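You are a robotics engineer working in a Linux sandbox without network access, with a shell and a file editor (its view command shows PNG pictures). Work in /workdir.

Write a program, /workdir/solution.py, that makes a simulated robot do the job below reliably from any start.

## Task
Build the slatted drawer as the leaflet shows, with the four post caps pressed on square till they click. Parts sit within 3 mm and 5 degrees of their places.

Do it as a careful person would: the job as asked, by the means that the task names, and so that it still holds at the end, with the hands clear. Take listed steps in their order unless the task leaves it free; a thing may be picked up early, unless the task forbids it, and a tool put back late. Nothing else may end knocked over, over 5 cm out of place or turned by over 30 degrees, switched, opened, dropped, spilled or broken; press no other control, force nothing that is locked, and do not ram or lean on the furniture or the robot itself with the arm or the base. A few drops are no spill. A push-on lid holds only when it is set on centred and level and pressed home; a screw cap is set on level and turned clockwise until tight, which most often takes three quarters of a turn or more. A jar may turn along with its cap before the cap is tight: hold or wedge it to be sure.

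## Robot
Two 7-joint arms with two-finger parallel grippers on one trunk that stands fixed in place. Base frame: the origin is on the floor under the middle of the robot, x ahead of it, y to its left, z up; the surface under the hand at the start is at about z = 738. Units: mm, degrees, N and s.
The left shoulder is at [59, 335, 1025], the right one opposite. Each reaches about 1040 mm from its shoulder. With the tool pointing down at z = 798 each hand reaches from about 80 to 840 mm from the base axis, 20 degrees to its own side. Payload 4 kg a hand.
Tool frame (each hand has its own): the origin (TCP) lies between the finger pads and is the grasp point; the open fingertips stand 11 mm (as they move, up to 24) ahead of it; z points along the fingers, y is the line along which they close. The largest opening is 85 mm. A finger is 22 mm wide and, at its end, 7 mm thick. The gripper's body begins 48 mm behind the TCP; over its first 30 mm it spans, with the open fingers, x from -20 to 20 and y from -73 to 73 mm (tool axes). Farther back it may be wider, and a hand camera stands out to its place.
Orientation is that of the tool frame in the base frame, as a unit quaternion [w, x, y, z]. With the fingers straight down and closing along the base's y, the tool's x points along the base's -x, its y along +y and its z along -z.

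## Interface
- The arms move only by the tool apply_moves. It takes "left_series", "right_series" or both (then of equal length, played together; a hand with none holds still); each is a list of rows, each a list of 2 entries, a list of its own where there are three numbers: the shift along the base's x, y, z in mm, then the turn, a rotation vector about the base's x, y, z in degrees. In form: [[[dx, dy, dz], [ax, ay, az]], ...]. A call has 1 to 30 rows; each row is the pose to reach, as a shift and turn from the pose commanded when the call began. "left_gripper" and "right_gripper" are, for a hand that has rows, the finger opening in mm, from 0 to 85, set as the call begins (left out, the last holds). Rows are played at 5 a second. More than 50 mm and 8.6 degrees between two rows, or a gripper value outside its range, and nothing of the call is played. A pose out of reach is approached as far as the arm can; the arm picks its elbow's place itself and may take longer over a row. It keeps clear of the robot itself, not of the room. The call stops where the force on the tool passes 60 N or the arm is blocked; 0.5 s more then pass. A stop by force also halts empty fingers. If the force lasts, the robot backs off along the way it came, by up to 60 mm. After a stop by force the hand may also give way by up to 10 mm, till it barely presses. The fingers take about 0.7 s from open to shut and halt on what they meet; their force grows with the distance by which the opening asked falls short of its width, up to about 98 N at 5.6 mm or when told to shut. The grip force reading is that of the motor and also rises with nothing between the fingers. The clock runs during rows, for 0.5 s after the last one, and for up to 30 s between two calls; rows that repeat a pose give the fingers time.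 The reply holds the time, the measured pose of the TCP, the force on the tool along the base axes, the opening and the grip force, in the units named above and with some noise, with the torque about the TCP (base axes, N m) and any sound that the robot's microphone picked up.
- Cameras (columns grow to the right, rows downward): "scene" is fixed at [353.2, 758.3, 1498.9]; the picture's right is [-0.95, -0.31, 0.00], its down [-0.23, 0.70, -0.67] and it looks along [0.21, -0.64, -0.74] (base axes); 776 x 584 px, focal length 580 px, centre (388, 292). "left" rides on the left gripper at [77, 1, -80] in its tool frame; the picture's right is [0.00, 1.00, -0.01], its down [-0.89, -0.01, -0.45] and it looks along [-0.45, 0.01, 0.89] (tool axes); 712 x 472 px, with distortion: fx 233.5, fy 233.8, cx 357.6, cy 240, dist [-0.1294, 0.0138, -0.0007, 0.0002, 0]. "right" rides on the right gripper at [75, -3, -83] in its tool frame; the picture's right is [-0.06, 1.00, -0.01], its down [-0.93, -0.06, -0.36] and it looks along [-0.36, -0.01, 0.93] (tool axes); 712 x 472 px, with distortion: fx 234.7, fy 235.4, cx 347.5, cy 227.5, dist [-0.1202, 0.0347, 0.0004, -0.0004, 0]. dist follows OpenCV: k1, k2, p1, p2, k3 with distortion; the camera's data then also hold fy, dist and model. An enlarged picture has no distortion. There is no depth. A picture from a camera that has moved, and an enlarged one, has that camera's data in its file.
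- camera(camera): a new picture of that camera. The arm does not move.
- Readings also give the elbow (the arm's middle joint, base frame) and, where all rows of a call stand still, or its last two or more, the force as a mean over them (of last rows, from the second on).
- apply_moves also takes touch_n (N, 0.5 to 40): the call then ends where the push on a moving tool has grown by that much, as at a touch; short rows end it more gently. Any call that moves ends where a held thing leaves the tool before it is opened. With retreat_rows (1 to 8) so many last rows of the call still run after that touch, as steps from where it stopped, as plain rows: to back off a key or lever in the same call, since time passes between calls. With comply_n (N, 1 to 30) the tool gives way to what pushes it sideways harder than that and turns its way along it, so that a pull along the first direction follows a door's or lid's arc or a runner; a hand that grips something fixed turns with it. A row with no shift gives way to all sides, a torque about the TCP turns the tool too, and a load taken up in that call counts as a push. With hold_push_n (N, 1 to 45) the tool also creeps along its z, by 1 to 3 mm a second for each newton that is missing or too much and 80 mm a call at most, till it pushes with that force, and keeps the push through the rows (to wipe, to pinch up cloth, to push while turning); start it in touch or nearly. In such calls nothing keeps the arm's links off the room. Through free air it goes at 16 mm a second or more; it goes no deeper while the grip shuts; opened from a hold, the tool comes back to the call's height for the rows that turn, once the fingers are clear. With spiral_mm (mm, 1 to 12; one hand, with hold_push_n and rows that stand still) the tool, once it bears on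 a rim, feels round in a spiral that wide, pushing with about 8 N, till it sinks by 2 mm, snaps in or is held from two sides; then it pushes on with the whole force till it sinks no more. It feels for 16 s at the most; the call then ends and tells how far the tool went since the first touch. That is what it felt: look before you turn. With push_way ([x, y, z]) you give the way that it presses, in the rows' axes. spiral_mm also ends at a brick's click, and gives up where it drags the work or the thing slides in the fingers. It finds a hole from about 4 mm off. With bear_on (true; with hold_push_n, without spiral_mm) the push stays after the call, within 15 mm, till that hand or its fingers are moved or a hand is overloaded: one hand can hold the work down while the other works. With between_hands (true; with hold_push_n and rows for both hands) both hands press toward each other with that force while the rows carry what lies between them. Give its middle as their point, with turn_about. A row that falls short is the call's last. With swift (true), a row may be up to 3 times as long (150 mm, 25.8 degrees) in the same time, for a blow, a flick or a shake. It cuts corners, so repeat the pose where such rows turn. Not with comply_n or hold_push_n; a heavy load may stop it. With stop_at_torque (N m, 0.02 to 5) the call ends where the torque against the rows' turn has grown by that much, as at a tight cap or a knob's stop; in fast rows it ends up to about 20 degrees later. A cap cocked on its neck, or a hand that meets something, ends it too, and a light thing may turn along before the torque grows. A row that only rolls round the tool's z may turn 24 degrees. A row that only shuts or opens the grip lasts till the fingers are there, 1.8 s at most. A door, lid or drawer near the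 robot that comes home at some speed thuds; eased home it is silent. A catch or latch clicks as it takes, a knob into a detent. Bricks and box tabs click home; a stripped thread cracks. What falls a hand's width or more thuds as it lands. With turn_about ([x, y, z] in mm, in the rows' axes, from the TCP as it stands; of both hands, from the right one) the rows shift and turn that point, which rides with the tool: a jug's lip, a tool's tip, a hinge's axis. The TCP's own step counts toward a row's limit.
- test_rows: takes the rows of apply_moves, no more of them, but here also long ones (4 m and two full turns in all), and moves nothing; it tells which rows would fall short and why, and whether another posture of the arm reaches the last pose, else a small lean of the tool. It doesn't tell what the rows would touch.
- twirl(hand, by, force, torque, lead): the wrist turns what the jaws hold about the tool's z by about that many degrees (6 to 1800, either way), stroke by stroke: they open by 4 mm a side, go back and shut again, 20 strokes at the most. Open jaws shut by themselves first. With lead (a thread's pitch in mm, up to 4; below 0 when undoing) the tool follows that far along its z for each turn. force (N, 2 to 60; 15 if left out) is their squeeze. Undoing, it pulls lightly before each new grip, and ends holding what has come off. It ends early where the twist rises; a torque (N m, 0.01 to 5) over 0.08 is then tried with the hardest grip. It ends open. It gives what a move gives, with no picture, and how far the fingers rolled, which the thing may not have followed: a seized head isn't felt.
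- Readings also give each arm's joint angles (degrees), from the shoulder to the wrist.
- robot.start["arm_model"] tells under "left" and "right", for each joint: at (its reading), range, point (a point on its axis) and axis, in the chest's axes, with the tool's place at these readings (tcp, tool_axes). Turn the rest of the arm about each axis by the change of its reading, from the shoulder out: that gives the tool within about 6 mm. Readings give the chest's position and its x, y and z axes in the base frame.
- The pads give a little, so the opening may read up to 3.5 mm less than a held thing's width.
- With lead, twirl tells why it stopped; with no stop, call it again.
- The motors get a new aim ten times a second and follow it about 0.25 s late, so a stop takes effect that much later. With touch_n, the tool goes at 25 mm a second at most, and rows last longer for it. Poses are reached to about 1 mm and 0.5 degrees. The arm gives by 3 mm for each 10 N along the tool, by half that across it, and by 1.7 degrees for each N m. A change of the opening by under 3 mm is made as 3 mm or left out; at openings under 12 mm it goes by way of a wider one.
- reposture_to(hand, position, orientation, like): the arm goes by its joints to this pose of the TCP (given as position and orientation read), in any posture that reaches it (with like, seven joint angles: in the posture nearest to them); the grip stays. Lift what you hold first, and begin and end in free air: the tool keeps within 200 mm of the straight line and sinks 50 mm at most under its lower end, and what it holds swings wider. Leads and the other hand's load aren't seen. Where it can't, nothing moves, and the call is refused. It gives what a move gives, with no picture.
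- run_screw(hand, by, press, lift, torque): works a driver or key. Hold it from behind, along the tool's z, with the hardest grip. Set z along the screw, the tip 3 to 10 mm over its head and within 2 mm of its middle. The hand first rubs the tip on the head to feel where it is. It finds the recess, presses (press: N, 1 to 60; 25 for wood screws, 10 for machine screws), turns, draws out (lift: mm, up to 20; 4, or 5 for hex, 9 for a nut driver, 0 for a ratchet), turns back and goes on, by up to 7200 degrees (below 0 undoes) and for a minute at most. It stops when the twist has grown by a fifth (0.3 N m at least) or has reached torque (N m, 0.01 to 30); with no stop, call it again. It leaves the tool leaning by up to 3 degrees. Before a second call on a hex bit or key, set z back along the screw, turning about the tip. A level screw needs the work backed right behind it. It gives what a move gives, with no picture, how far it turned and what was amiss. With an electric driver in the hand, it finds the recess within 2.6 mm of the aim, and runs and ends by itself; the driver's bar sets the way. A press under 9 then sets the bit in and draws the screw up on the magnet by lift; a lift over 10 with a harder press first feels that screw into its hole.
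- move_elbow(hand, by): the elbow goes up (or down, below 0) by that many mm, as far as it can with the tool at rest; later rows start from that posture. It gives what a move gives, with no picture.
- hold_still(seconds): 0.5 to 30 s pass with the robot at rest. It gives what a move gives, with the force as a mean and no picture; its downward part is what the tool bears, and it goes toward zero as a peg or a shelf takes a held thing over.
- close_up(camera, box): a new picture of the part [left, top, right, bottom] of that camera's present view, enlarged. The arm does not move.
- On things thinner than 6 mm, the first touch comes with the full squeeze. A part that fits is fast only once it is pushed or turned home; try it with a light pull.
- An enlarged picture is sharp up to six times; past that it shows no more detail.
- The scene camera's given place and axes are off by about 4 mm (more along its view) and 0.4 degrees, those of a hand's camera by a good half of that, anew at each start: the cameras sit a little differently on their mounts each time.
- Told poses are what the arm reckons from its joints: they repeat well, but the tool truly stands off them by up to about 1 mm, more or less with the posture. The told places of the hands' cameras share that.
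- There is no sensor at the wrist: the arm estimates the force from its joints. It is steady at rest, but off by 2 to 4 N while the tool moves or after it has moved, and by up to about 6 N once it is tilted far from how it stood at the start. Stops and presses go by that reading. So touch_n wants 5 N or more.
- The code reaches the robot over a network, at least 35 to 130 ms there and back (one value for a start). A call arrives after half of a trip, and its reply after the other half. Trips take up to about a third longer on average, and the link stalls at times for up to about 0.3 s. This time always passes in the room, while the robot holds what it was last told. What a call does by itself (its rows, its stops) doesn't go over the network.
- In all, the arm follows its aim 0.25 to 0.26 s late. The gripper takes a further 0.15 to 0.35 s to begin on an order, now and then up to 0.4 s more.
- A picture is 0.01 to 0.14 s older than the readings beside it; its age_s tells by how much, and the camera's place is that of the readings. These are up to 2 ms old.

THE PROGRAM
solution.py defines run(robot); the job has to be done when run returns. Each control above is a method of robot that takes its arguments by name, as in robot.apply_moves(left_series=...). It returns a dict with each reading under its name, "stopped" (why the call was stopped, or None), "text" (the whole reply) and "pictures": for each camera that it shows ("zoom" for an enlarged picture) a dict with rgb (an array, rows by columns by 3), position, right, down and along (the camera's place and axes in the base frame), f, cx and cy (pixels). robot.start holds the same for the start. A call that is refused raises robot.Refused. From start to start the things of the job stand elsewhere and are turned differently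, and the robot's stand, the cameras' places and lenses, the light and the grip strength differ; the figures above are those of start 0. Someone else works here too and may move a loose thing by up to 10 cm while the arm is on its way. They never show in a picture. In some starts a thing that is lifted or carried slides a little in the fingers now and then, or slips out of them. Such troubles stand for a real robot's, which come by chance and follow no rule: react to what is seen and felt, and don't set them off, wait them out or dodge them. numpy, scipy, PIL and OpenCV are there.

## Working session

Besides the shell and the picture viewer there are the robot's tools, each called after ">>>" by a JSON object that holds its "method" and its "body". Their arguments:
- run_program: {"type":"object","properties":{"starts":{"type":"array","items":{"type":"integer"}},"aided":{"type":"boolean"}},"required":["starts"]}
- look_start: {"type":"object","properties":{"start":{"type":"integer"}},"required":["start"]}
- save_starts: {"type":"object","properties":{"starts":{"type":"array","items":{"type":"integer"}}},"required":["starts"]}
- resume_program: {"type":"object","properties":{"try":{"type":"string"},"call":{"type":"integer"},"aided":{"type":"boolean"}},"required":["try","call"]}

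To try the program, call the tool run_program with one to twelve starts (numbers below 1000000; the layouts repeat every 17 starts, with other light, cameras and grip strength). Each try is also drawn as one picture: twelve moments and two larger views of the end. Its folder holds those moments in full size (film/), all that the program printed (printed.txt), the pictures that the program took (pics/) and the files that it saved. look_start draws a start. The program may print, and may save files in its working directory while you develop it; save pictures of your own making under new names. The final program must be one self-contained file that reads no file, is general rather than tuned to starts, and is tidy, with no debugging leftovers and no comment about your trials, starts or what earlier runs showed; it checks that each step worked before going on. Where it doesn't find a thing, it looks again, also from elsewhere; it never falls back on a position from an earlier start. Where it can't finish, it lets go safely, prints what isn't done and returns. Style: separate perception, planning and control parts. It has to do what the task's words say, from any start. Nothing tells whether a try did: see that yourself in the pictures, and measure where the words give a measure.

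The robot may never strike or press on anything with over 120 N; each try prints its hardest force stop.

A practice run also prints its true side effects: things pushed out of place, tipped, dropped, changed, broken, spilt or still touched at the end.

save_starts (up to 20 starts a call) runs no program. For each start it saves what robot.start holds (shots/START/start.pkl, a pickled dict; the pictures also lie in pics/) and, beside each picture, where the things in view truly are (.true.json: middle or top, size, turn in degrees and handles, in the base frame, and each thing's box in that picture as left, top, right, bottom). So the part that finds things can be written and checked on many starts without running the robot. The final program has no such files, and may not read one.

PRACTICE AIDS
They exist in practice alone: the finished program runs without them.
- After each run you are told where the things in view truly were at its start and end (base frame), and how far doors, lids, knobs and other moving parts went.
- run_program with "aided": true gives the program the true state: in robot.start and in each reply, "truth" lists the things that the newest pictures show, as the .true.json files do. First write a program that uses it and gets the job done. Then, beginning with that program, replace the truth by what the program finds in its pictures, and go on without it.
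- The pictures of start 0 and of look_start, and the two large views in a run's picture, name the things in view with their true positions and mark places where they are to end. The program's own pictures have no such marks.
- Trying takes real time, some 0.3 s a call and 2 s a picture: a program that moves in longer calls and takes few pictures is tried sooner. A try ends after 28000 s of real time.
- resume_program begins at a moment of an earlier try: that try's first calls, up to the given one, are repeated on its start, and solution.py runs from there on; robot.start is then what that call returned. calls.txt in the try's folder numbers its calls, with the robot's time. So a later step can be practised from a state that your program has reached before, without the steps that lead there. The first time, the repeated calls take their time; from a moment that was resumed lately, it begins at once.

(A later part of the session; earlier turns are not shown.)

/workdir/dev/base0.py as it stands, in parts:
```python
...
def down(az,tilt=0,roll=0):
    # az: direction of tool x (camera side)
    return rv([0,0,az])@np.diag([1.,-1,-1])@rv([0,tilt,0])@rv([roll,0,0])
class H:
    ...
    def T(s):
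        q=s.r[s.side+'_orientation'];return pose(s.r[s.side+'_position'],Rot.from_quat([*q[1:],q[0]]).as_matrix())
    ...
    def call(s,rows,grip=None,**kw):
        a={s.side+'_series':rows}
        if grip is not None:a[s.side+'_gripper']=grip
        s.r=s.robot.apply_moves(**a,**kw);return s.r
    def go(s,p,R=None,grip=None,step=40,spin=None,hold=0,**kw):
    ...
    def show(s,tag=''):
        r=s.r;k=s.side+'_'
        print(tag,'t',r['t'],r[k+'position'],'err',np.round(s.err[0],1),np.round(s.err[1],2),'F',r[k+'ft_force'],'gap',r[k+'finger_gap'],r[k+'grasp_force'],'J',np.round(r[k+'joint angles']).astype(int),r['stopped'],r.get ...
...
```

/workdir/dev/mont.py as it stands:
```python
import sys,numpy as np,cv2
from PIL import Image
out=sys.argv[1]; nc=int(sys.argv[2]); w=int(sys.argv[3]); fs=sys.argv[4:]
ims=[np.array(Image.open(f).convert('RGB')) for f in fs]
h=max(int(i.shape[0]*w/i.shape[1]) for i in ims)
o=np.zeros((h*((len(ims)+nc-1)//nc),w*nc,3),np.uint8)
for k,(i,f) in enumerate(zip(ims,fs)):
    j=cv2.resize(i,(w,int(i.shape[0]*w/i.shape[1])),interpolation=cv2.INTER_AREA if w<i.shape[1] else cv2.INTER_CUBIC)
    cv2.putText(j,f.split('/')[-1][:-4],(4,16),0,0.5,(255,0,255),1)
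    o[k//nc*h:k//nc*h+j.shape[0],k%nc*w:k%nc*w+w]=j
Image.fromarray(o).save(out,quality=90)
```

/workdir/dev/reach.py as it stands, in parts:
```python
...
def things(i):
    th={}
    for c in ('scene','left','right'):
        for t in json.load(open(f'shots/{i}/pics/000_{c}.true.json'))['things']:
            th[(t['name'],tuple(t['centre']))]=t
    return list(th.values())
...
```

```bash
cd /workdir; d=$(ls -d runs/* | tail -1); cut -c1-700 $d/printed.txt; ls $d/pics; head -5 $d/calls.txt | cut -c1-300
```

```text
 t 3.0 [300.4, -449.6, 1100.2] err [0.4 0.4 0.2] [ 0.23 -0.46  0.  ] F [0.9, 0.0, -1.3] gap 85.1 0.0 J [-102   32 -117  101   29   94  164] None 
t: 3.0
left_position: [496.8, 220.4, 1039.6]
left_orientation: [-0.001, 0.0, 1.0, 0.0]
left_ft_force: [0.4, -0.4, -1.2]
left_moment: [0.06, 0.09, 0.18]
left_finger_gap: 85.1
left_grasp_force: 0.1
left_joint angles: [-14.8, 26.1, -44.9, 81.9, 18.4, 79.6, 149.5]
left_elbow: [232.9, 382.9, 1404.9]
right_position: [300.4, -449.6, 1100.2]
right_orientation: [0.004, 0.0, 1.0, 0.002]
right_ft_force: [0.9, 0.0, -1.3]
right_moment: [-0.03, 0.04, 0.06]
right_finger_gap: 85.1
right_grasp_force: 0.0
right_joint angles: [-102.4, 32.4, -116.6, 100.9, 28.7, 93.9, 164.1]
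right_elbow: [-2.1, -542.2, 1383.1]
right joints allow a turn about the tool's z of: [360.0, -40.0]
chest position: [0.1, 0.2, 1024.8]
chest axes: [[1.0, -0.0001, 0.0], [0.0001, 1.0, 0.0], [0.0, 0.0, 1.0]]
['stopped', 'text', 't', 'left_position', 'left_orientation', 'left_ft_force', 'left_moment', 'left_finger_gap', 'left_grasp_force', 'left_joint angles', 'left_elbow', 'right_position', 'right_orientation', 'right_ft_force', 'right_moment', 'right_finger_gap', 'right_grasp_force', 'right_joint angles', 'right_elbow', "right joints allow a turn about the tool's z of", 'chest position', 'chest axes', 'truth', 'pictures'] []
1.591583490371704
{'stopped': None, 'text': 'left hand would fall short: row 1 (row 1: joint 4 at its end (1 is at the shoulder); short by 89.0 mm and 0.0 degrees; no clear posture reaches the last pose from here; it does with the tool turned by [0.0, -30.0, 0.0] degrees about the base axes)', 'left hand would fall short': 'row 1 (row 1: joint 4 at its end (1 is at the shoulder); short by 89.0 mm and 0.0 degrees; no clear posture reaches the last pose from here; it does with the tool turned by [0.0, -30.0, 0.0] degrees about the base axes)', 'truth': [{'name': 'drawer bottom', 'centre': [531.0, 40.0, 747.0], 'size': [246.0, 161.0, 17.0], 'yaw': -85.0, 'tilt': 0, 'foot_top_z': [738.0, 756.0]}, {'name': 'corner
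left hand would fall short: row 1 (row 1: joint 6, 7 at its end (1 is at the shoulder); short by 1.0 mm and 23.0 degrees; another posture of the arm reaches the last pose)
every row is in reach
180 t 5.2 [530.9, 39.9, 900.3] err [-0.1 -0.1  0.3] [0.23 0.11 0.  ] F [-0.1, -0.6, -2.2] gap 85.1 0.4 J [ 12  46 -38  75  28  69 128] None 
180 t 6.0 [531.6, 40.1, 900.3] err [0.6 0.1 0.3] [0. 0. 0.] F [0.5, 0.1, -0.5] gap 85.1 0.1 J [ 12  46 -38  75  28  69 128] None 
0.7597103118896484
270 t 9.1 [530.7, 40.2, 900.2] err [-0.3  0.2  0.2] [-0.08 -0.08 -0.16] F [-0.7, -0.2, -1.2] gap 85.1 0.0 J [ 23  41 -16  76  12  65  50] None 
270 t 10.0 [530.8, 40.0, 899.3] err [-0.2  0.  -0.7] [-0.08 -0.08  0.  ] F [-0.5, -0.6, -1.5] gap 85.1 0.0 J [ 23  41 -16  76  12  64  50] None 
0.8429012298583984
360 t 13.1 [531.0, 39.9, 900.9] err [ 0.  -0.1  0.9] [0.23 0.34 0.34] F [-0.8, 1.1, -0.9] gap 85.1 0.0 J [ 35  40   6  76  -4  65 -29] None 
360 t 13.9 [530.9, 40.3, 899.5] err [-0.1  0.3 -0.5] [-0.11 -0.34 -0.34] F [-1.4, 1.3, 0.6] gap 85.1 0.0 J [ 35  40   6  77  -4  64 -28] None 
0.7494518756866455
450 t 17.1 [530.5, 40.0, 899.7] err [-0.5  0.  -0.3] [-0.49  0.    0.32] F [-0.1, 0.6, -0.7] gap 85.1 0.1 J [  47   42   28   77  -20   66 -107] None 
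450 t 17.9 [531.6, 39.9, 899.9] err [ 0.6 -0.1 -0.1] [0.   0.16 0.16] F [-1.2, 0.2, 0.2] gap 85.1 0.0 J [  47   42   28   76  -20   67 -107] None 
0.7187180519104004
510 t 20.2 [530.9, 39.9, 899.9] err [-0.1 -0.1 -0.1] [ 0.28  0.16 -0.13] F [-1.7, 0.9, 0.0] gap 85.1 0.1 J [  54   45   44   77  -31   70 -159] None 
510 t 21.1 [531.1, 40.0, 900.3] err [0.1 0.  0.3] [ 0.28  0.16 -0.27] F [-1.7, 0.9, -0.1] gap 85.1 0.1 J [  54   45   44   77  -31   70 -159] None 
0.6072254180908203
{'position': array([570.6, -26.4, 978.6]), 'right': array([-0.8663, -0.4995,  0.0097]), 'down': array([-0.4425,  0.776 ,  0.4494]), 'along': array([-0.232 ,  0.3851, -0.8932]), 'f': 162.8, 'cx': 358.1, 'cy': 239.3, 'age_s': 0.031} (475, 712, 3)
{'position': array([570.7, -26.2, 978.7]), 'right': array([-0.8657, -0.5004,  0.0098]), 'down': array([-0.4433,  0.7756,  0.4493]), 'along': array([-0.2324,  0.3847, -0.8933]), 'f': 178.4, 'cx': 365.1, 'cy': 241.5, 'age_s': 0.038} (475, 712, 3)
 t 30.9 [480.5, 390.8, 951.3] err [0.5 0.8 1.3] [0.02 0.16 0.15] F [-0.1, 0.4, -1.0] gap 85.1 0.0 J [-22  23 -19  98   8  61 106] None 
 t 33.2 [740.1, 298.8, 899.1] err [ 0.1 -1.2 -0.9] [0.21 0.29 0.29] F [0.0, 1.3, 0.0] gap 85.1 0.1 J [ -1  62 -14  32  12  87 102] None 
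 t 35.0 [771.7, 288.4, 899.2] err [-48.3  15.4  -0.8] [-0.37 -0.27 -0.28] F [-2.0, 0.7, -0.8] gap 85.1 0.2 J [  3  75 -12   2  12 103 106] None 
t: 35.0
left_position: [771.7, 288.4, 899.2]
left_orientation: [0.0, -0.579, 0.816, -0.004]
left_ft_force: [-2.0, 0.7, -0.8]
left_moment: [0.02, -0.27, 0.26]
left_finger_gap: 85.1
left_grasp_force: 0.2
left_joint angles: [2.9, 74.8, -12.3, 2.3, 11.9, 102.7, 105.8]
left_elbow: [465.1, 315.1, 1137.1]
left hand out of reach, approached as far as the arm can: row 2 (row 2: joint 4 at its end (1 is at the shoulder); short by 22.0 mm and 0.0 degrees)
right_position: [300.4, -449.5, 1099.8]
right_orientation: [0.0, 0.0, 1.0, 0.0]
right_ft_force: [-0.4, -0.1, -0.3]
right_moment: [-0.03, -0.13, 0.01]
right_finger_gap: 85.1
right_grasp_force: 0.0
right_joint angles: [-101.9, 32.2, -116.1, 100.8, 28.7, 94.1, 164.0]
right_elbow: [0.8, -542.0, 1383.9]
left joints allow a turn about the tool's z of: [70.0, -280.0]
chest position: [0.1, 0.2, 1024.8]
chest axes: [[1.0, 0.0, 0.0], [0.0, 1.0, 0.0], [0.0, 0.0, 1.0]]
 t 38.8 [500.0, 300.0, 1000.4] err [0.  0.  0.4] [ 0.23 -0.12  0.04] F [-1.5, 0.5, -1.4] gap 0.0 71.1 J [ -9  22 -18  90   7  70  98] None 
000_left.json
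000_left.png
000_right.json
000_right.png
000_scene.json
000_scene.png
008_left.json
008_left.png
011_left.json
011_left.png
015_left.json
015_left.png
018_left.json
018_left.png
022_left.json
022_left.png
026_zoom.json
026_zoom.png
027_zoom.json
027_zoom.png
029_left.json
029_left.png
032_left.json
032_left.png
036_left.json
036_left.png
1 3.0 s apply_moves
2 3.1 s test_rows
3 3.2 s test_rows
4 3.3 s test_rows
5 5.2 s apply_moves
```

```bash
cd /workdir; d=runs/004_start0; python3 dev/mont.py dev/m.jpg 2 712 $d/pics/{008_left,011_left,026_zoom,029_left,032_left,036_left}.png; python3 -c "
from PIL import Image
import glob
print(Image.open('$d/film.png').size,[Image.open(f).size for f in glob.glob('$d/film/*')][:1])"
```

```text
(1280, 1000) [(640, 400)]
```

View /workdir/dev/m.jpg

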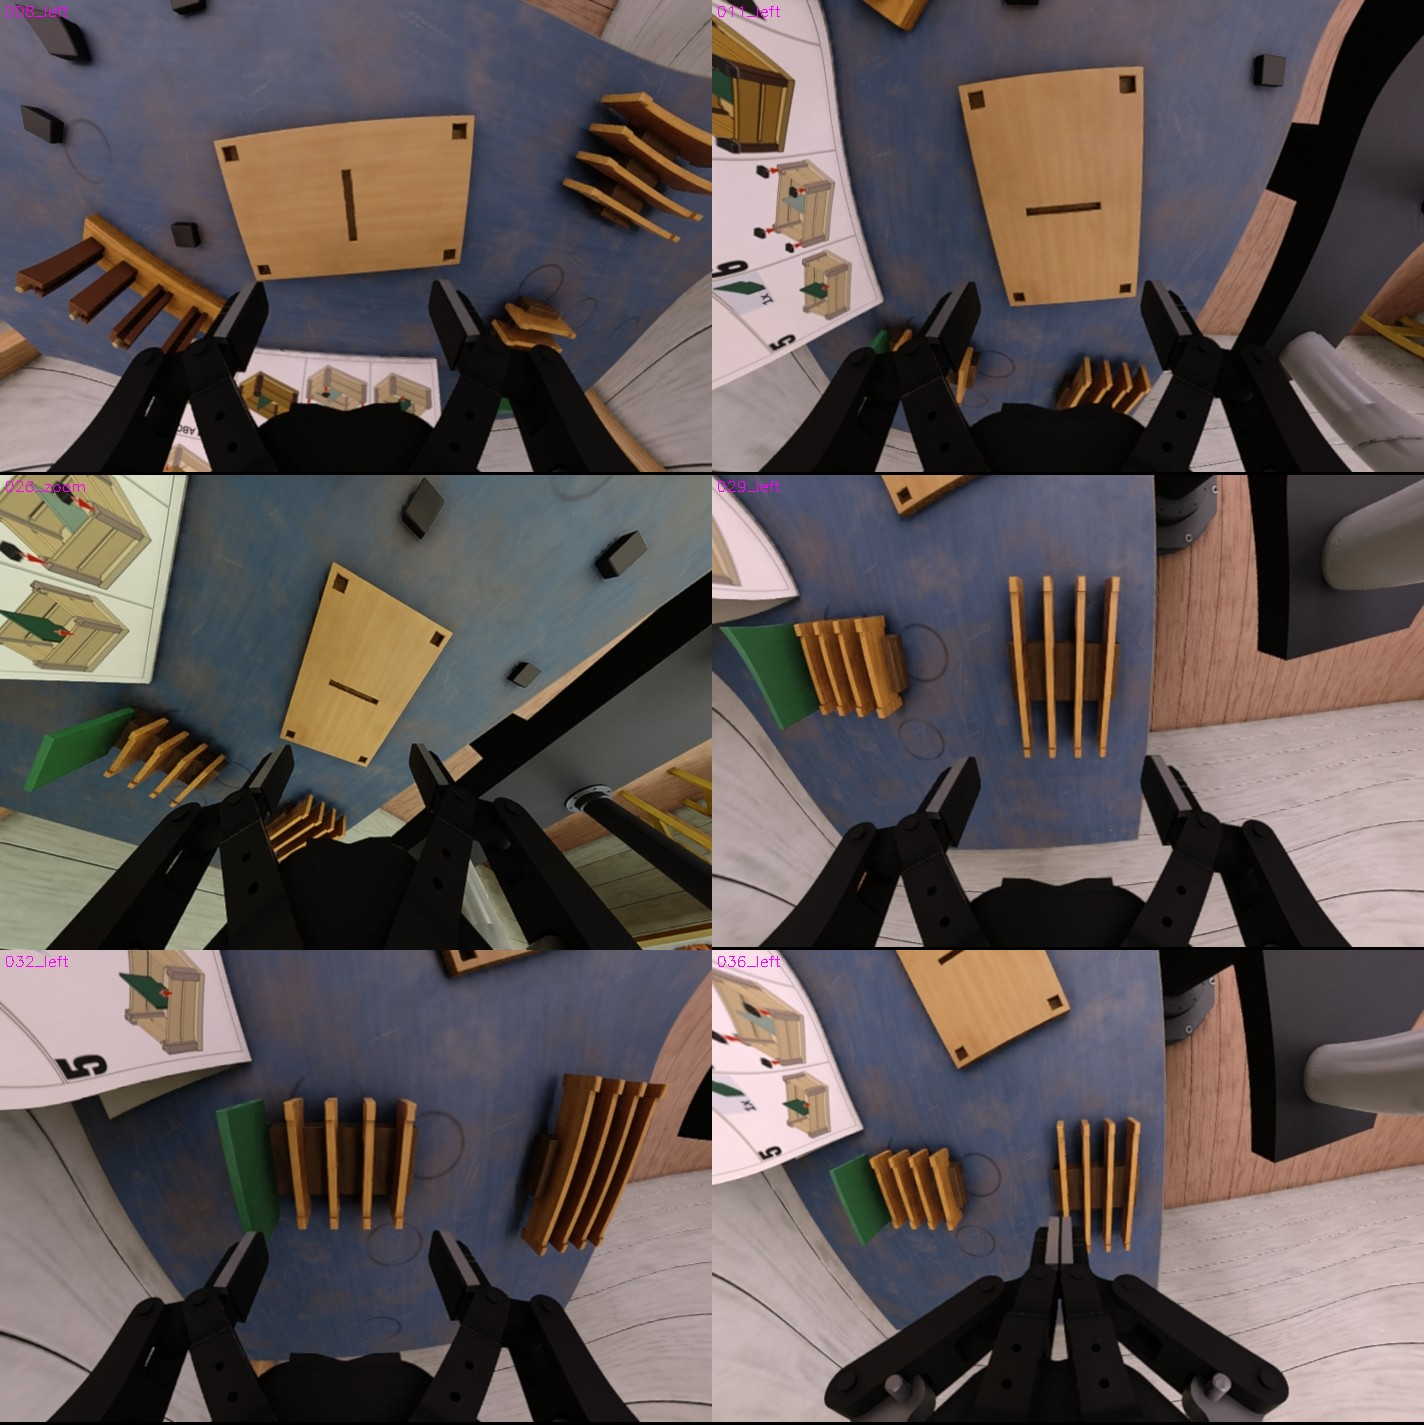

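View /workdir/runs/004_start0/film.png

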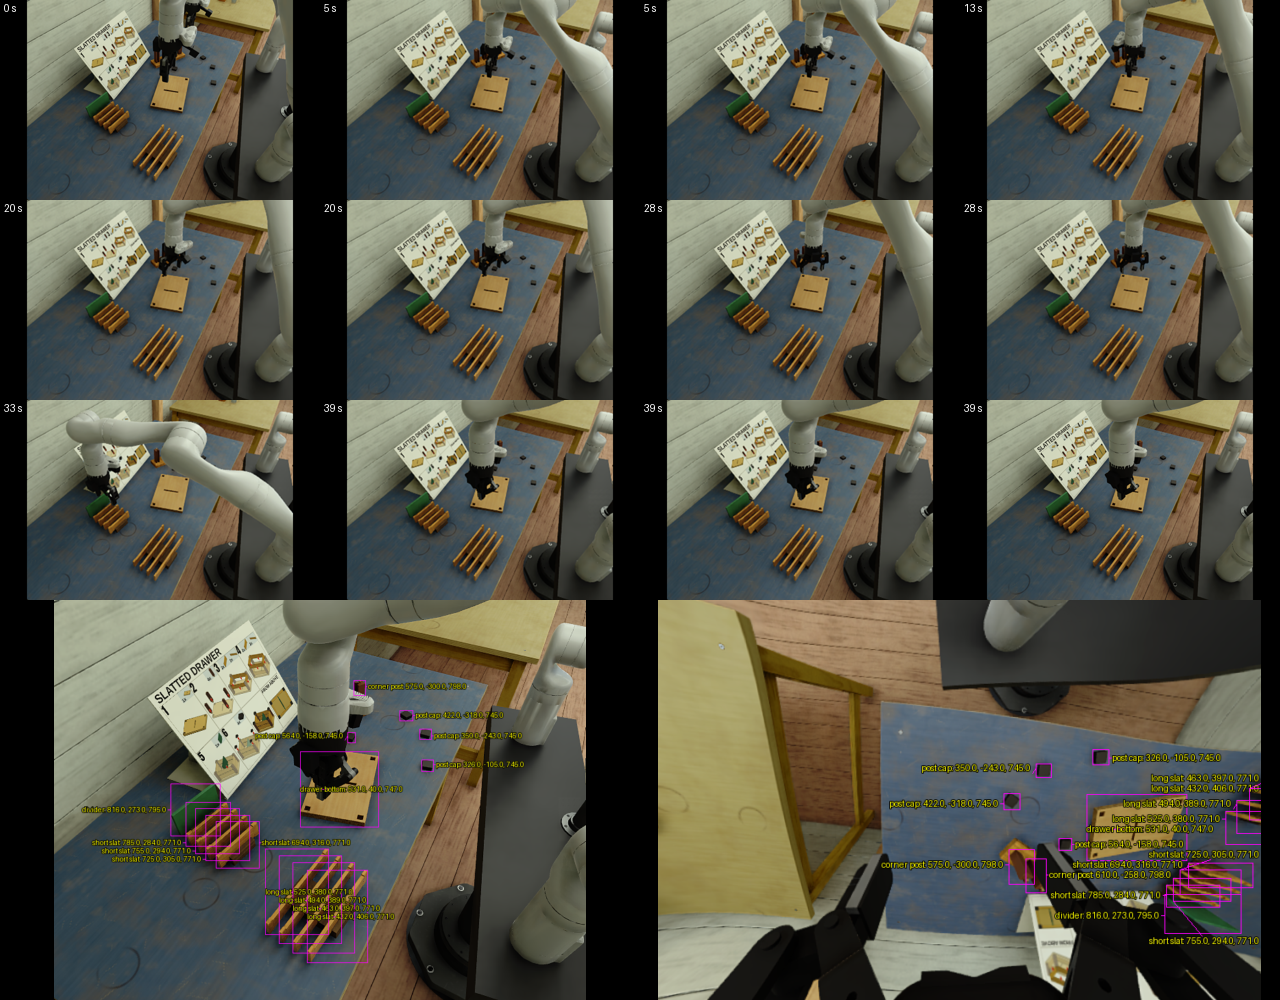

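```bash
cd /workdir; cat >> dev/base0.py <<'E'
import builtins
_log=open('log.txt','w')
def print(*a):
    builtins.print(*a,file=_log,flush=True)
def box_for(c,P,r):
    v=np.array(P)-c['position'];d=v@c['along'];x=v@c['right']/d;y=v@c['down']/d;h=r/d
    o=[]
    for X,Y in((x-h,y-h*.7),(x+h,y+h*.7)):
        k=1
        if 'dist' in c: r2=X*X+Y*Y;k=1+c['dist'][0]*r2+c['dist'][1]*r2*r2
        o+=[c['cx']+c['f']*X*k,c['cy']+c['f']*Y*k]
    H_,W_=c['rgb'].shape[:2]
    return [int(np.clip(o[0],0,W_-20)),int(np.clip(o[1],0,H_-20)),int(np.clip(o[2],20,W_)),int(np.clip(o[3],20,H_))]
def shot(robot,h,P,r):
    if h is None: return robot.close_up(camera='scene',box=box_for(robot.start['pictures']['scene'],P,r))
    c=dict(robot.start['pictures'][h.side]); T0=H(robot,h.side).T; D=h.T@np.linalg.inv(T0)
    c['position']=D[:3,:3]@c['position']+D[:3,3]
    for k in('right','down','along'):c[k]=D[:3,:3]@c[k]
    return robot.close_up(camera=h.side,box=box_for(c,P,r))
E
cat dev/base0.py > solution.py; cat >> solution.py <<'E'
def run(robot):
    L=H(robot,'left');R=H(robot,'right')
    L.go([450,350,1050])
    R.go([400,-250,900],down(230));R.show();shot(robot,None,[400,-250,1000],210)
    R.go([400,-250,900],down(140));R.show();shot(robot,None,[400,-250,1000],210)
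    R.go([400,-250,900],down(50),grip=22);R.show();shot(robot,None,[400,-250,980],170)
    for i in range(4):
        r=R.call([[[0,0,0],[0,0,0]]]);print('zero',r['right_position'],r['right_orientation'])
    for i in range(3):
        r=robot.hold_still(seconds=0.5);print('hold',r['right_position'],r['right_orientation'],r['right_ft_force'])
    for i in range(6):
        r=R.call([[[0.5,0,0],[0,0,0]]]);print('+.5x',r['right_position'],r['right_orientation'])
    for i in range(6):
        r=R.call([[[0,0,-5],[0,0,0]]]);print('-5z',r['right_position'],r['right_orientation'],r['right_ft_force'])
    for i in range(6):
        r=R.call([[[0,0,5],[0,0,0]]],touch_n=8);print('+5z touch',r['right_position'],r['right_orientation'],r['right_ft_force'])
    # post
    R.go([532,-189,920],down(80),grip=50);shot(robot,R,[532,-189,830],50)
    R.go([532,-189,840],down(80),touch_n=8);R.show()
    R.go([532,-189,840],grip=0,hold=3);R.show('grip');shot(robot,R,[532,-189,800],80)
    R.go([532,-189,880],touch_n=30);R.show('lift');shot(robot,R,[532,-189,840],80)
    R.go([532,-189,980]);R.go([300,-400,980],down(45));R.show();shot(robot,None,[300,-400,940],90);shot(robot,None,[300,-400,895],30)
    R.go([532,-189,980],down(80));R.go([532,-189,862]);R.go([532,-189,862],down(80));R.show()
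    R.go([532,-189,836],step=3,touch_n=8);R.show('back');print(R.r['text'])
    R.go(R.T[:3,3],grip=50,hold=3);R.go([532,-189,950])
    # cap
    R.go([403,-69,950],down(124));R.go([403,-69,800]);shot(robot,R,[403,-69,750],40);R.go([403,-69,750],touch_n=6,step=4);R.show('table')
    R.go([403,-69,767]);R.go([403,-69,767],grip=0,hold=3);R.show('cap');R.go([403,-69,950]);shot(robot,R,[403,-69,931],40)
    R.go([300,-400,980],down(45));R.go([300,-400,980],down(45,-70));R.show();shot(robot,None,R.T[:3,3]+20*R.T[:3,2],40)
    R.go([403,-69,950],down(124));R.go([403,-69,790]);R.go([403,-69,760],touch_n=6,step=4);R.show('down');R.go(R.T[:3,3],grip=50,hold=3);R.go([403,-69,950]);R.go([400,-400,1050],grip=0)
    L.go([448,116,950],down(265));L.go([448,176,830]);shot(robot,L,[448,116,758],60)
    L.go([343,193+60,830]);shot(robot,L,[343,193,758],30)
    L.go([343,193-60,830]);shot(robot,L,[343,193,758],30)
    L.go([448,116,950]);L.go([740,383,920],down(285),grip=24);L.go([740,383,838],touch_n=8);L.go(L.T[:3,3],grip=0,hold=3);L.show('div')
    p=L.T[:3,3]
    L.go(p+[-10,-2.7,0],touch_n=10,step=2);L.show('pull');print([(t['name'],t['centre']) for t in L.r['truth'] if 'short' in t['name']]);print([(t['name'],t['centre']) for t in robot.camera(camera='scene')['truth'] if 'short' in t['name']])
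    L.go(p,step=2);L.go(p+[0,0,40],touch_n=30);L.show('up');L.go(p+[0,0,100]);L.go([500,300,980]);L.go([380,0,950],down(330));L.show();shot(robot,None,[380,0,910],90)
    shot(robot,L,[400,-12,910],90)
E
```

```text
(no output)
```

>>> {"method": "run_program", "body": {"starts": [12], "aided": true}}

```text
start 12: the program ran to its end; ended at 120 s after 86 calls; force stops 0; side effects: sd divider is still touched; picture: runs/005_start12/film.png
truly, at the start (base frame, mm): drawer bottom middle [448.0, 116.0, 750.0], turned -5.0 degrees; corner post middle [532.0, -189.0, 801.0], turned -10.0 degrees; corner post middle [522.0, -245.0, 801.0], turned -100.0 degrees; corner post middle [512.0, -300.0, 801.0], turned -106.0 degrees; corner post middle [502.0, -355.0, 801.0], turned 83.0 degrees; long slat middle [426.0, 353.0, 774.0], turned 115.0 degrees; long slat middle [455.0, 367.0, 774.0], turned 115.0 degrees; long slat middle [485.0, 381.0, 774.0], turned 115.0 degrees; long slat middle [515.0, 395.0, 774.0], turned 115.0 degrees; short slat middle [613.0, 349.0, 774.0], turned 105.0 degrees; short slat middle [645.0, 357.0, 774.0], turned 105.0 degrees; short slat middle [677.0, 366.0, 774.0], turned 105.0 degrees; short slat middle [708.0, 374.0, 774.0], turned 105.0 degrees; divider middle [740.0, 383.0, 799.0], turned 105.0 degrees; post cap middle [512.0, -436.0, 748.0], turned -17.0 degrees; post cap middle [403.0, -69.0, 748.0], turned -146.0 degrees
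truly, at the end (base frame, mm): drawer bottom middle [448.0, 116.0, 750.0], turned -5.0 degrees; corner post middle [531.0, -189.0, 801.0], turned -10.0 degrees; corner post middle [522.0, -244.0, 801.0], turned -100.0 degrees; corner post middle [512.0, -300.0, 801.0], turned -106.0 degrees; corner post middle [502.0, -355.0, 801.0], turned 83.0 degrees; long slat middle [426.0, 353.0, 774.0], turned 115.0 degrees; long slat middle [455.0, 367.0, 774.0], turned 115.0 degrees; long slat middle [485.0, 381.0, 774.0], turned 115.0 degrees; long slat middle [515.0, 395.0, 774.0], turned 115.0 degrees; short slat middle [612.0, 349.0, 774.0], turned 105.0 degrees; short slat middle [643.0, 357.0, 774.0], turned 105.0 degrees; short slat middle [675.0, 366.0, 774.0], turned 105.0 degrees; short slat middle [707.0, 374.0, 774.0], turned 105.0 degrees; divider middle [393.0, 31.0, 914.0], turned 145.0 degrees; post cap middle [512.0, -436.0, 748.0], turned -17.0 degrees; post cap middle [403.0, -69.0, 748.0], turned -146.0 degrees
```

```bash
cd /workdir; d=$(ls -d runs/* | tail -1); cut -c1-300 $d/log.txt | grep -v '^left_\|^chest\|^right_'; ls $d/pics/*.png | xargs -n1 basename | tr '\n' ' '
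```

```text
 t 4.0 [399.7, -250.0, 899.6] err [-0.3  0.  -0.4] [ 0.06  0.15 -0.1 ] F [1.6, 1.7, -1.8] gap 85.3 0.0 J [-35  35 -70 115  39  58 175] None 
 t 7.1 [400.1, -249.6, 899.9] err [ 0.1  0.4 -0.1] [-0.18  0.19  0.01] F [0.9, 1.2, -0.9] gap 85.3 0.1 J [-24  25 -50 115  25  51 101] None 
 t 10.4 [399.8, -250.6, 900.6] err [-0.2 -0.6  0.6] [-0.05  0.1   0.16] F [0.4, 1.0, -1.3] gap 21.9 0.1 J [ -7  19 -26 116  11  47  25] None 
zero [399.8, -250.6, 900.4] [0.0, 0.905, 0.425, -0.001]
zero [399.8, -250.6, 900.4] [0.0, 0.905, 0.425, -0.001]
zero [399.9, -250.6, 900.5] [0.0, 0.905, 0.425, -0.001]
zero [399.9, -250.6, 900.5] [0.0, 0.905, 0.425, -0.001]
hold [399.9, -250.6, 900.5] [0.0, 0.905, 0.425, -0.001] [0.4, 1.0, -1.3]
hold [399.9, -250.6, 900.5] [0.0, 0.905, 0.425, -0.001] [0.4, 1.0, -1.4]
hold [399.9, -250.6, 900.5] [0.0, 0.905, 0.425, -0.001] [0.4, 1.0, -1.4]
+.5x [400.6, -249.7, 900.6] [0.0, 0.905, 0.425, -0.001]
+.5x [401.7, -250.4, 900.5] [0.0, 0.906, 0.424, -0.001]
+.5x [401.6, -250.3, 900.5] [0.0, 0.905, 0.425, -0.001]
+.5x [401.6, -250.3, 900.5] [0.0, 0.905, 0.425, -0.001]
+.5x [402.9, -250.3, 900.2] [0.0, 0.905, 0.425, -0.001]
+.5x [402.8, -250.3, 900.3] [0.0, 0.905, 0.425, -0.001]
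-5z [403.2, -250.2, 895.5] [0.0, 0.905, 0.425, -0.001] [-0.9, 0.9, -1.2]
-5z [403.0, -250.3, 890.3] [0.0, 0.905, 0.425, -0.001] [-0.6, 1.2, -1.7]
-5z [403.7, -250.1, 885.2] [0.0, 0.905, 0.425, -0.001] [0.6, 0.7, -1.5]
-5z [403.1, -250.8, 880.2] [0.0, 0.905, 0.425, -0.001] [1.0, 1.3, -1.6]
-5z [403.7, -250.7, 875.3] [0.0, 0.905, 0.425, -0.001] [0.1, 1.5, -1.2]
-5z [402.8, -250.2, 870.2] [0.0, 0.905, 0.425, -0.002] [0.6, 1.3, -0.1]
+5z touch [403.4, -249.6, 875.8] [-0.001, 0.905, 0.425, -0.001] [-0.4, -0.2, -3.5]
+5z touch [402.9, -250.3, 880.5] [0.0, 0.906, 0.424, -0.001] [0.4, 0.0, -3.5]
+5z touch [402.5, -250.4, 885.3] [0.0, 0.906, 0.424, -0.001] [0.2, -0.5, -2.3]
+5z touch [403.2, -250.9, 890.6] [0.0, 0.906, 0.424, -0.001] [-0.2, 0.4, -1.9]
+5z touch [403.1, -250.0, 895.3] [0.0, 0.905, 0.425, -0.001] [0.0, 0.1, -2.4]
+5z touch [402.7, -250.1, 900.2] [0.0, 0.906, 0.424, -0.001] [0.2, -0.2, -2.7]
 t 37.2 [531.0, -189.5, 840.7] err [-1.  -0.5  0.7] [-0.01 -0.16 -0.14] F [-0.7, -0.4, -0.7] gap 50.0 0.1 J [  0  41 -27  93  23  51  44] None 
grip t 39.1 [532.7, -189.7, 839.7] err [ 0.7 -0.7 -0.3] [0. 0. 0.] F [-1.3, -0.2, -1.1] gap 25.1 46.8 J [  0  41 -27  93  23  51  44] None 
lift t 41.4 [531.6, -188.1, 880.2] err [-0.4  0.9  0.2] [0. 0. 0.] F [0.0, 0.6, -2.7] gap 25.1 47.2 J [ -2  38 -30  91  22  57  45] None 
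 t 45.9 [301.0, -399.9, 978.6] err [ 1.   0.1 -1.4] [0.19 0.45 0.03] F [-0.4, 0.8, -1.9] gap 25.1 47.2 J [-36  -2 -19 122  -1  61  63] None 
 t 51.9 [532.4, -189.4, 861.2] err [ 0.4 -0.4 -0.8] [ 0.15 -0.18 -0.14] F [-1.7, 1.6, -3.5] gap 25.1 47.0 J [ -2  40 -30  92  23  54  44] None 
back t 54.5 [531.3, -188.9, 839.7] err [-0.7  0.1  3.7] [-0.09 -0.07 -0.  ] F [-0.3, 0.7, 0.3] gap 25.1 47.3 J [ -1  41 -29  93  24  51  43] stopped in row 9 (right hand): the force on the tool changed by as much as was asked; the commanded pose now lies on the row's line, as far along as the tool g
t: 54.5
right joints allow a turn about the tool's z of: [290.0, -160.0]
stopped in row 9 (right hand): the force on the tool changed by as much as was asked; the commanded pose now lies on the row's line, as far along as the tool got
table t 65.0 [403.0, -69.3, 761.8] err [ 0.  -0.3 11.8] [0. 0. 0.] F [-0.1, 0.7, -0.6] gap 50.0 0.1 J [ 16  46 -31 109  39  37  52] stopped in row 12 (right hand): the force on the tool changed by as much as was asked; the commanded pose now lies on the row's line, as far along as the tool got 
cap t 67.7 [403.4, -68.4, 767.5] err [0.4 0.6 0.5] [-0.01 -0.26 -0.  ] F [2.0, -1.2, 1.4] gap 29.2 46.8 J [ 16  45 -32 109  38  37  52] None 
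 t 76.2 [298.6, -400.8, 980.7] err [-1.4 -0.8  0.7] [-0.18  0.3  -0.21] F [-1.7, -1.2, -4.1] gap 29.2 47.1 J [  3  44 -21 102  31 109   5] None 
down t 83.5 [403.0, -69.5, 767.6] err [ 0.  -0.5  7.6] [-0.  -0.  -0.1] F [1.5, 0.6, -0.6] gap 29.2 46.5 J [  9  50 -44 108  49  44  43] stopped in row 8 (right hand): the force on the tool changed by as much as was asked; the commanded pose now lies on the row's line, as far along as the tool got 
div t 107.7 [739.9, 383.7, 838.3] err [ 0.  -0.1  0.2] [0. 0. 0.] F [1.1, 0.6, 0.7] gap 7.6 46.5 J [160 -70 128  41  48  84  64] None 
pull t 109.5 [730.6, 381.1, 838.5] err [0.7 0.1 0.2] [-0.07 -0.09  0.  ] F [1.6, -0.2, 0.6] gap 7.6 46.6 J [158 -68 127  45  48  82  62] None 
[('short slat', [604.0, 346.0, 774.0]), ('short slat', [636.0, 355.0, 774.0]), ('short slat', [668.0, 363.0, 774.0]), ('short slat', [700.0, 372.0, 774.0])]
[('short slat', [604.0, 346.0, 774.0]), ('short slat', [636.0, 355.0, 774.0]), ('short slat', [668.0, 363.0, 774.0]), ('short slat', [700.0, 372.0, 774.0])]
up t 113.5 [740.3, 383.8, 878.6] err [0.4 0.1 0.3] [-0.07 -0.09  0.  ] F [0.1, 0.3, -0.9] gap 7.6 47.4 J [161 -68 126  36  48  89  65] None 
 t 119.7 [392.6, 31.1, 953.3] err [12.6 31.1  3.3] [-0.03 -0.11 -4.55] F [0.5, 0.5, -0.1] gap 7.6 47.0 J [175 -52  93  96  52  84 -54] None 
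000_left.png 000_right.png 000_scene.png 003_zoom.png 006_zoom.png 008_zoom.png 039_zoom.png 043_zoom.png 045_zoom.png 049_zoom.png 050_zoom.png 062_zoom.png 068_zoom.png 072_zoom.png 084_zoom.png 086_zoom.png 088_zoom.png 096_scene.png 103_zoom.png 104_zoom.png 
```

```bash
cd /workdir; d=runs/005_start12; python3 dev/mont.py dev/m.jpg 3 600 $d/pics/{003,006,008,049,050,072,103}_zoom.png $d/pics/{068,104}_zoom.png;  python3 dev/mont.py dev/m2.jpg 3 600 $d/pics/{039,045,062,084,086,088}_zoom.png
```

```text
(no output)
```

View /workdir/dev/m.jpg

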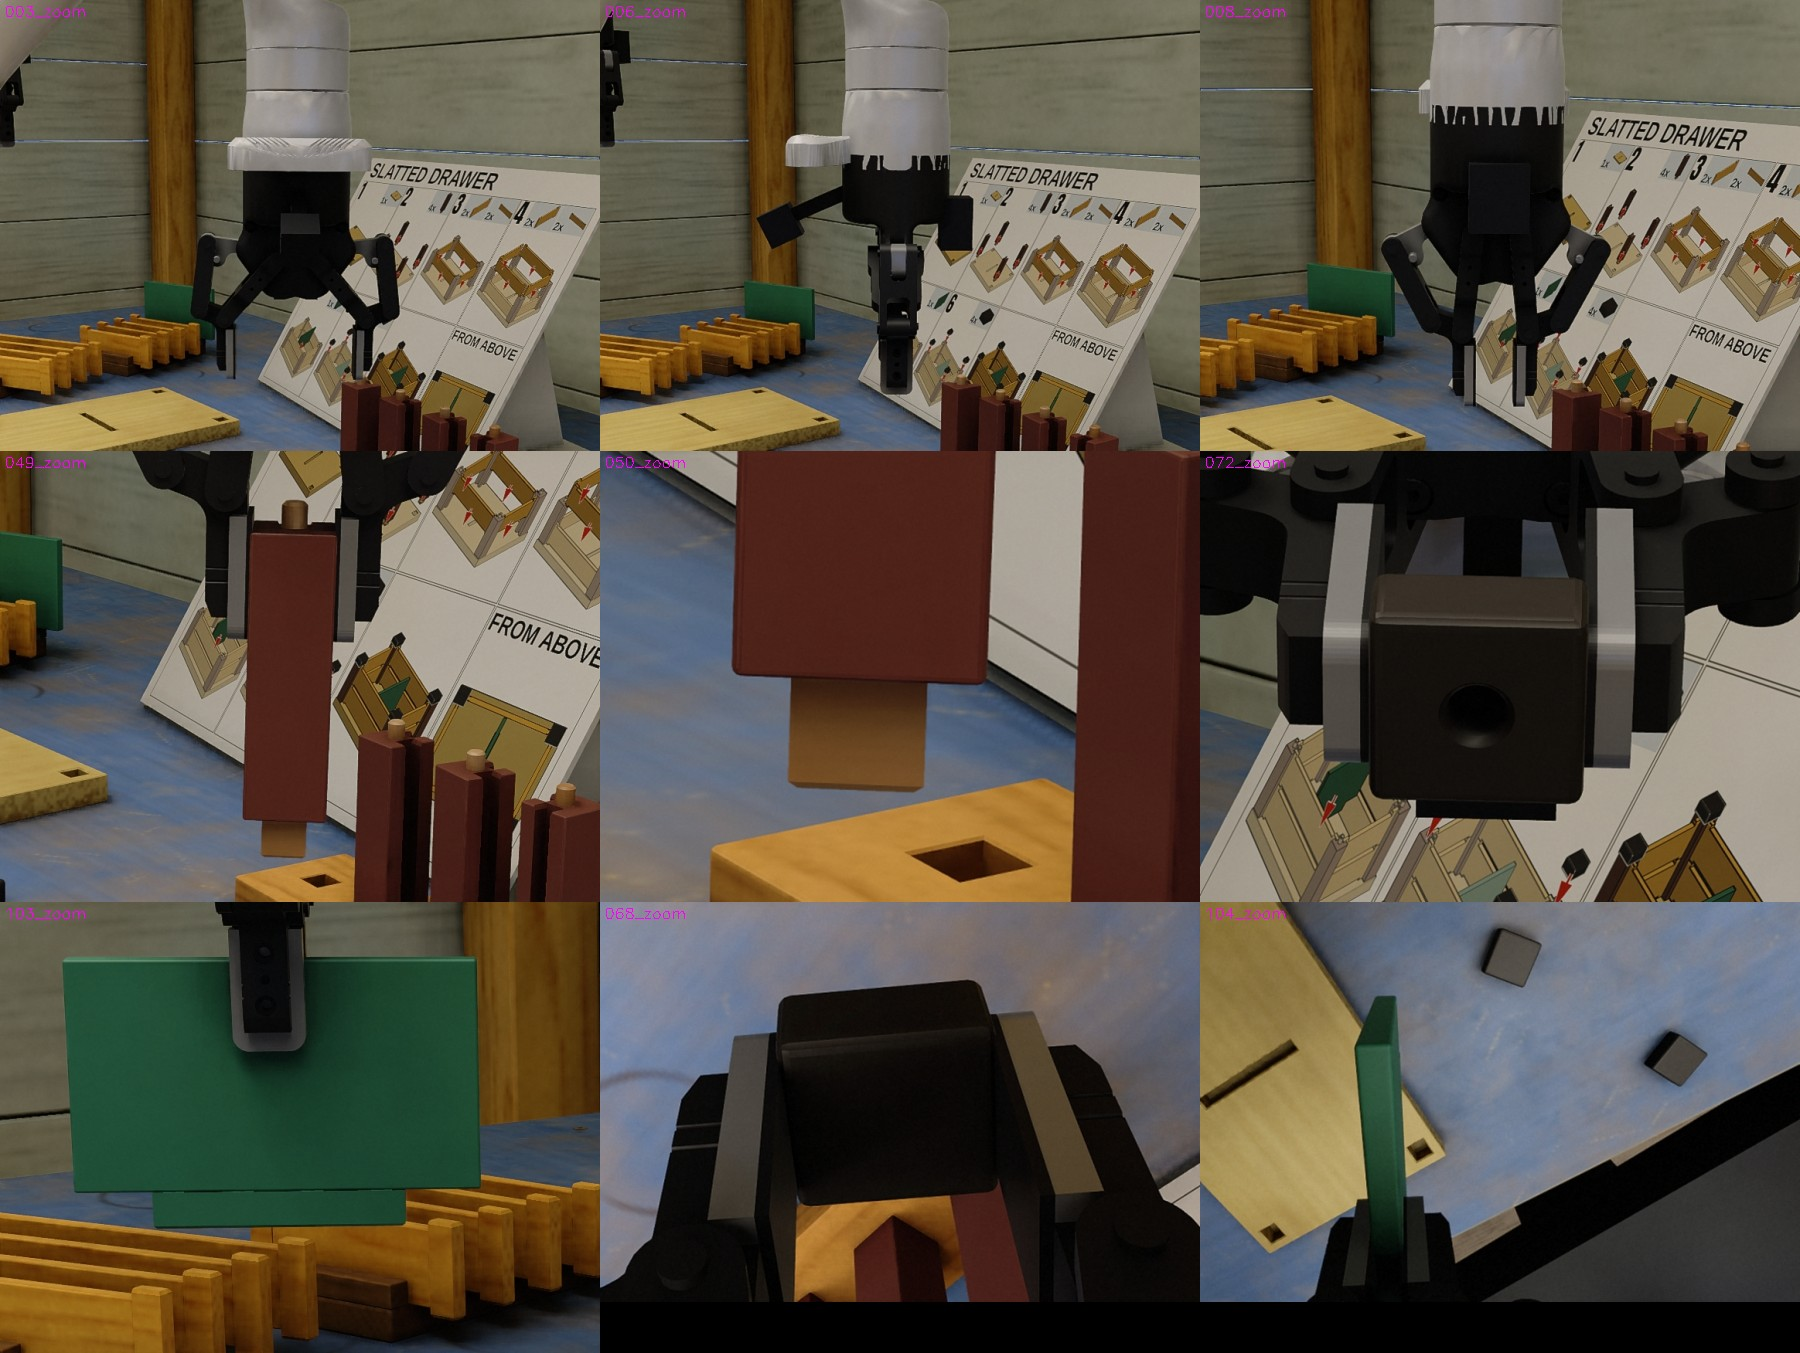

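View /workdir/dev/m2.jpg

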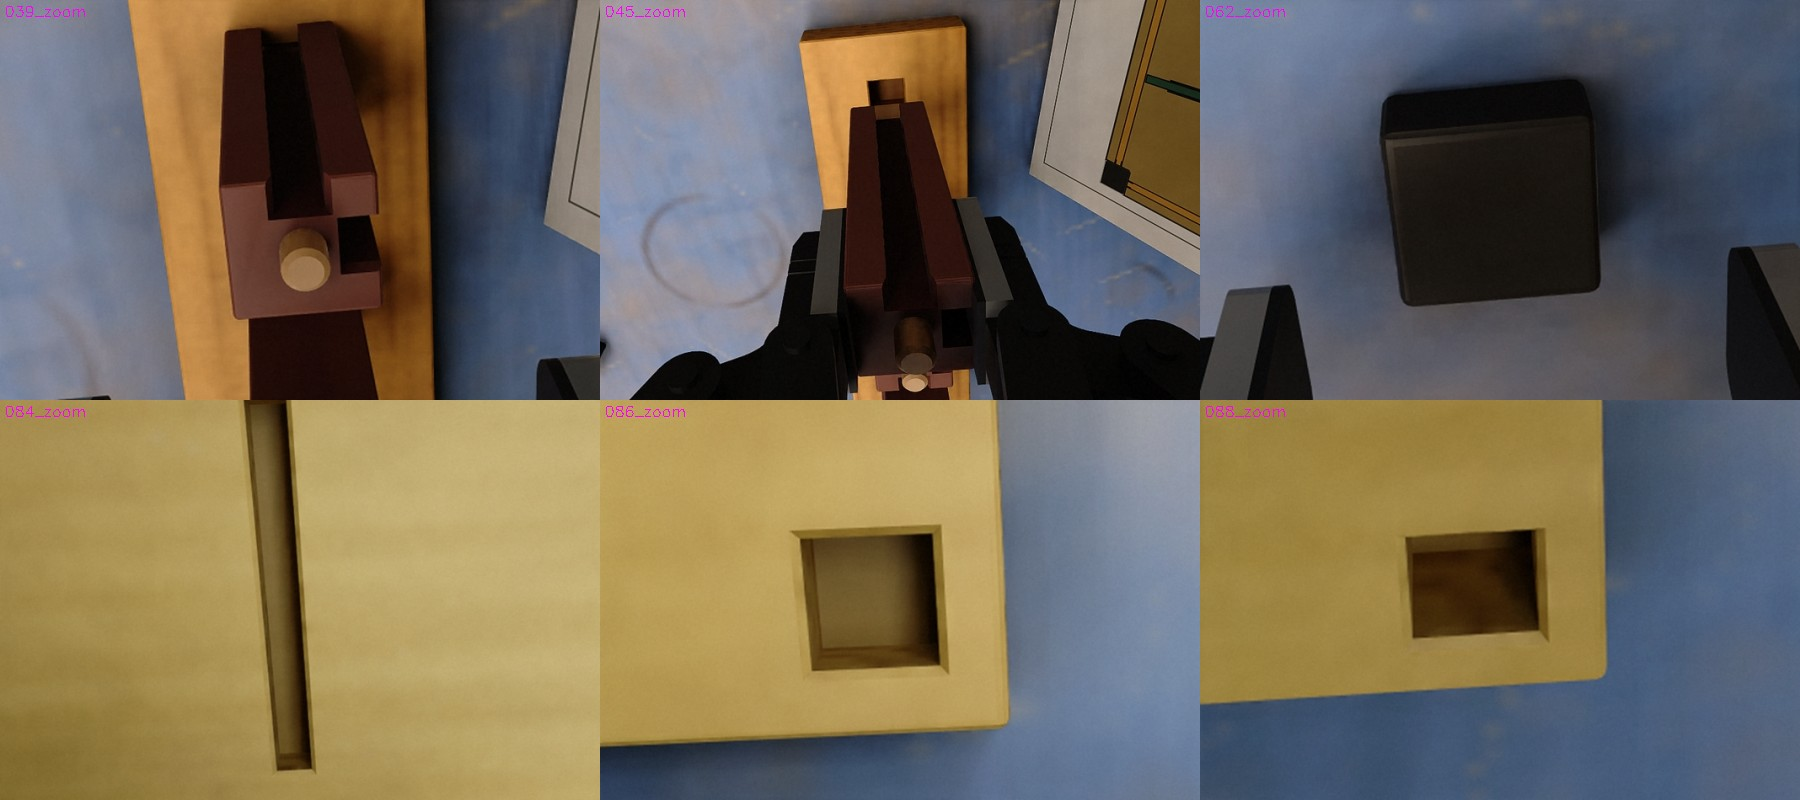

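```bash
cd /workdir; cat > dev/rect.py <<'E'
import json,numpy as np,cv2,sys
from PIL import Image
def load(f):
    c={k:(np.array(v) if isinstance(v,list) else v) for k,v in json.load(open(f+'.json')).items()};c['rgb']=np.array(Image.open(f+'.png').convert('RGB'));return c
def rect(c,O,ex,ey,half,grid,N=600,gamma=.7):
    u=np.linspace(-half,half,N);U,V=np.meshgrid(u,-u)
    P=np.array(O)+U[...,None]*ex+V[...,None]*ey-c['position'];d=P@c['along']
    im=cv2.remap(c['rgb'],(c['cx']+c['f']*(P@c['right'])/d).astype('f4'),(c['cy']+c['f']*(P@c['down'])/d).astype('f4'),cv2.INTER_CUBIC)
    im=(255*(im/255)**gamma).astype('u1');o=im.copy()
    for g in np.arange(-(half//grid)*grid,half,grid):
        k=int(round((g+half)/2/half*(N-1)))
        cv2.line(o,(k,0),(k,N),(0,255,255));cv2.line(o,(0,N-1-k),(N,N-1-k),(0,255,255))
    im=cv2.addWeighted(im,.7,o,.3,0)
    for g in np.arange(-(half//grid)*grid,half,grid):
        k=int(round((g+half)/2/half*(N-1)))
        cv2.putText(im,'%g'%g,(k,10),0,.35,(255,0,255));cv2.putText(im,'%g'%g,(0,N-1-k),0,.35,(255,0,255))
    return im
def e(a): return np.array([np.cos(np.radians(a)),np.sin(np.radians(a)),0])
Z=np.array([0,0,1.])
if __name__=='__main__':
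    d='runs/005_start12/pics/';s=.969
    L=lambda n:load(d+n+'_zoom')
    ims=[rect(L('039'),[532,-189,848.5],s*e(-10),s*e(80),20,2),rect(L('086'),[343,193,758.5],s*e(-5),s*e(85),20,2),rect(L('049'),[301-9,-400-9,940],s*e(-45),s*Z,65,5),
     rect(L('006'),[400,-250,1000],e(-40),Z,140,20),rect(L('008'),[400,-250,970],e(-40),Z,100,10),rect(L('103'),[393-2,31-3,914],s*e(-35),s*Z,75,5)]
    Image.fromarray(np.vstack([np.hstack(ims[:3]),np.hstack(ims[3:])])).save('dev/m.jpg',quality=92)
    sys.path.insert(0,'dev');from reach import things
    A=[]
    for i in range(17):
        T=things(i);row=[]
        for n in('drawer bottom','corner post','long slat','short slat','divider','post cap'):
            t=[t for t in T if t['name']==n];b=[t for t in T if t['name']=='drawer bottom'][0]
            row+=t[0]['size']+[t[0]['foot_top_z'][0]-b['foot_top_z'][0],t[0]['foot_top_z'][1]-b['foot_top_z'][0], np.linalg.norm(np.array(t[0]['centre'])-t[-1]['centre'])/3]
        A.append(row)
    A=np.array(A);sc=(A[:,0]+A[:,1])/430
    print(np.round((A/sc[:,None]).mean(0).reshape(6,6),2)); print(np.round(sc,3))
E
python3 dev/rect.py
```

```text
[[2.5991e+02 1.7009e+02 1.7970e+01 0.0000e+00 1.8150e+01 0.0000e+00]
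 [2.5930e+01 2.5930e+01 1.1256e+02 6.0800e+00 1.1875e+02 5.8040e+01]
 [2.1655e+02 8.1000e+00 4.5150e+01 1.2030e+01 5.7180e+01 3.4090e+01]
 [1.2659e+02 8.1000e+00 4.5150e+01 1.2030e+01 5.7180e+01 3.3980e+01]
 [1.2915e+02 8.1000e+00 8.7040e+01 1.6190e+01 1.0305e+02 0.0000e+00]
 [2.9980e+01 2.9980e+01 1.3980e+01 1.2000e-01 1.4050e+01 9.9650e+01]]
[0.947 0.94  1.07  1.012 1.058 0.988 0.958 0.94  1.012 0.972 0.94  1.007
 0.97  0.951 0.93  1.058 1.058]
```

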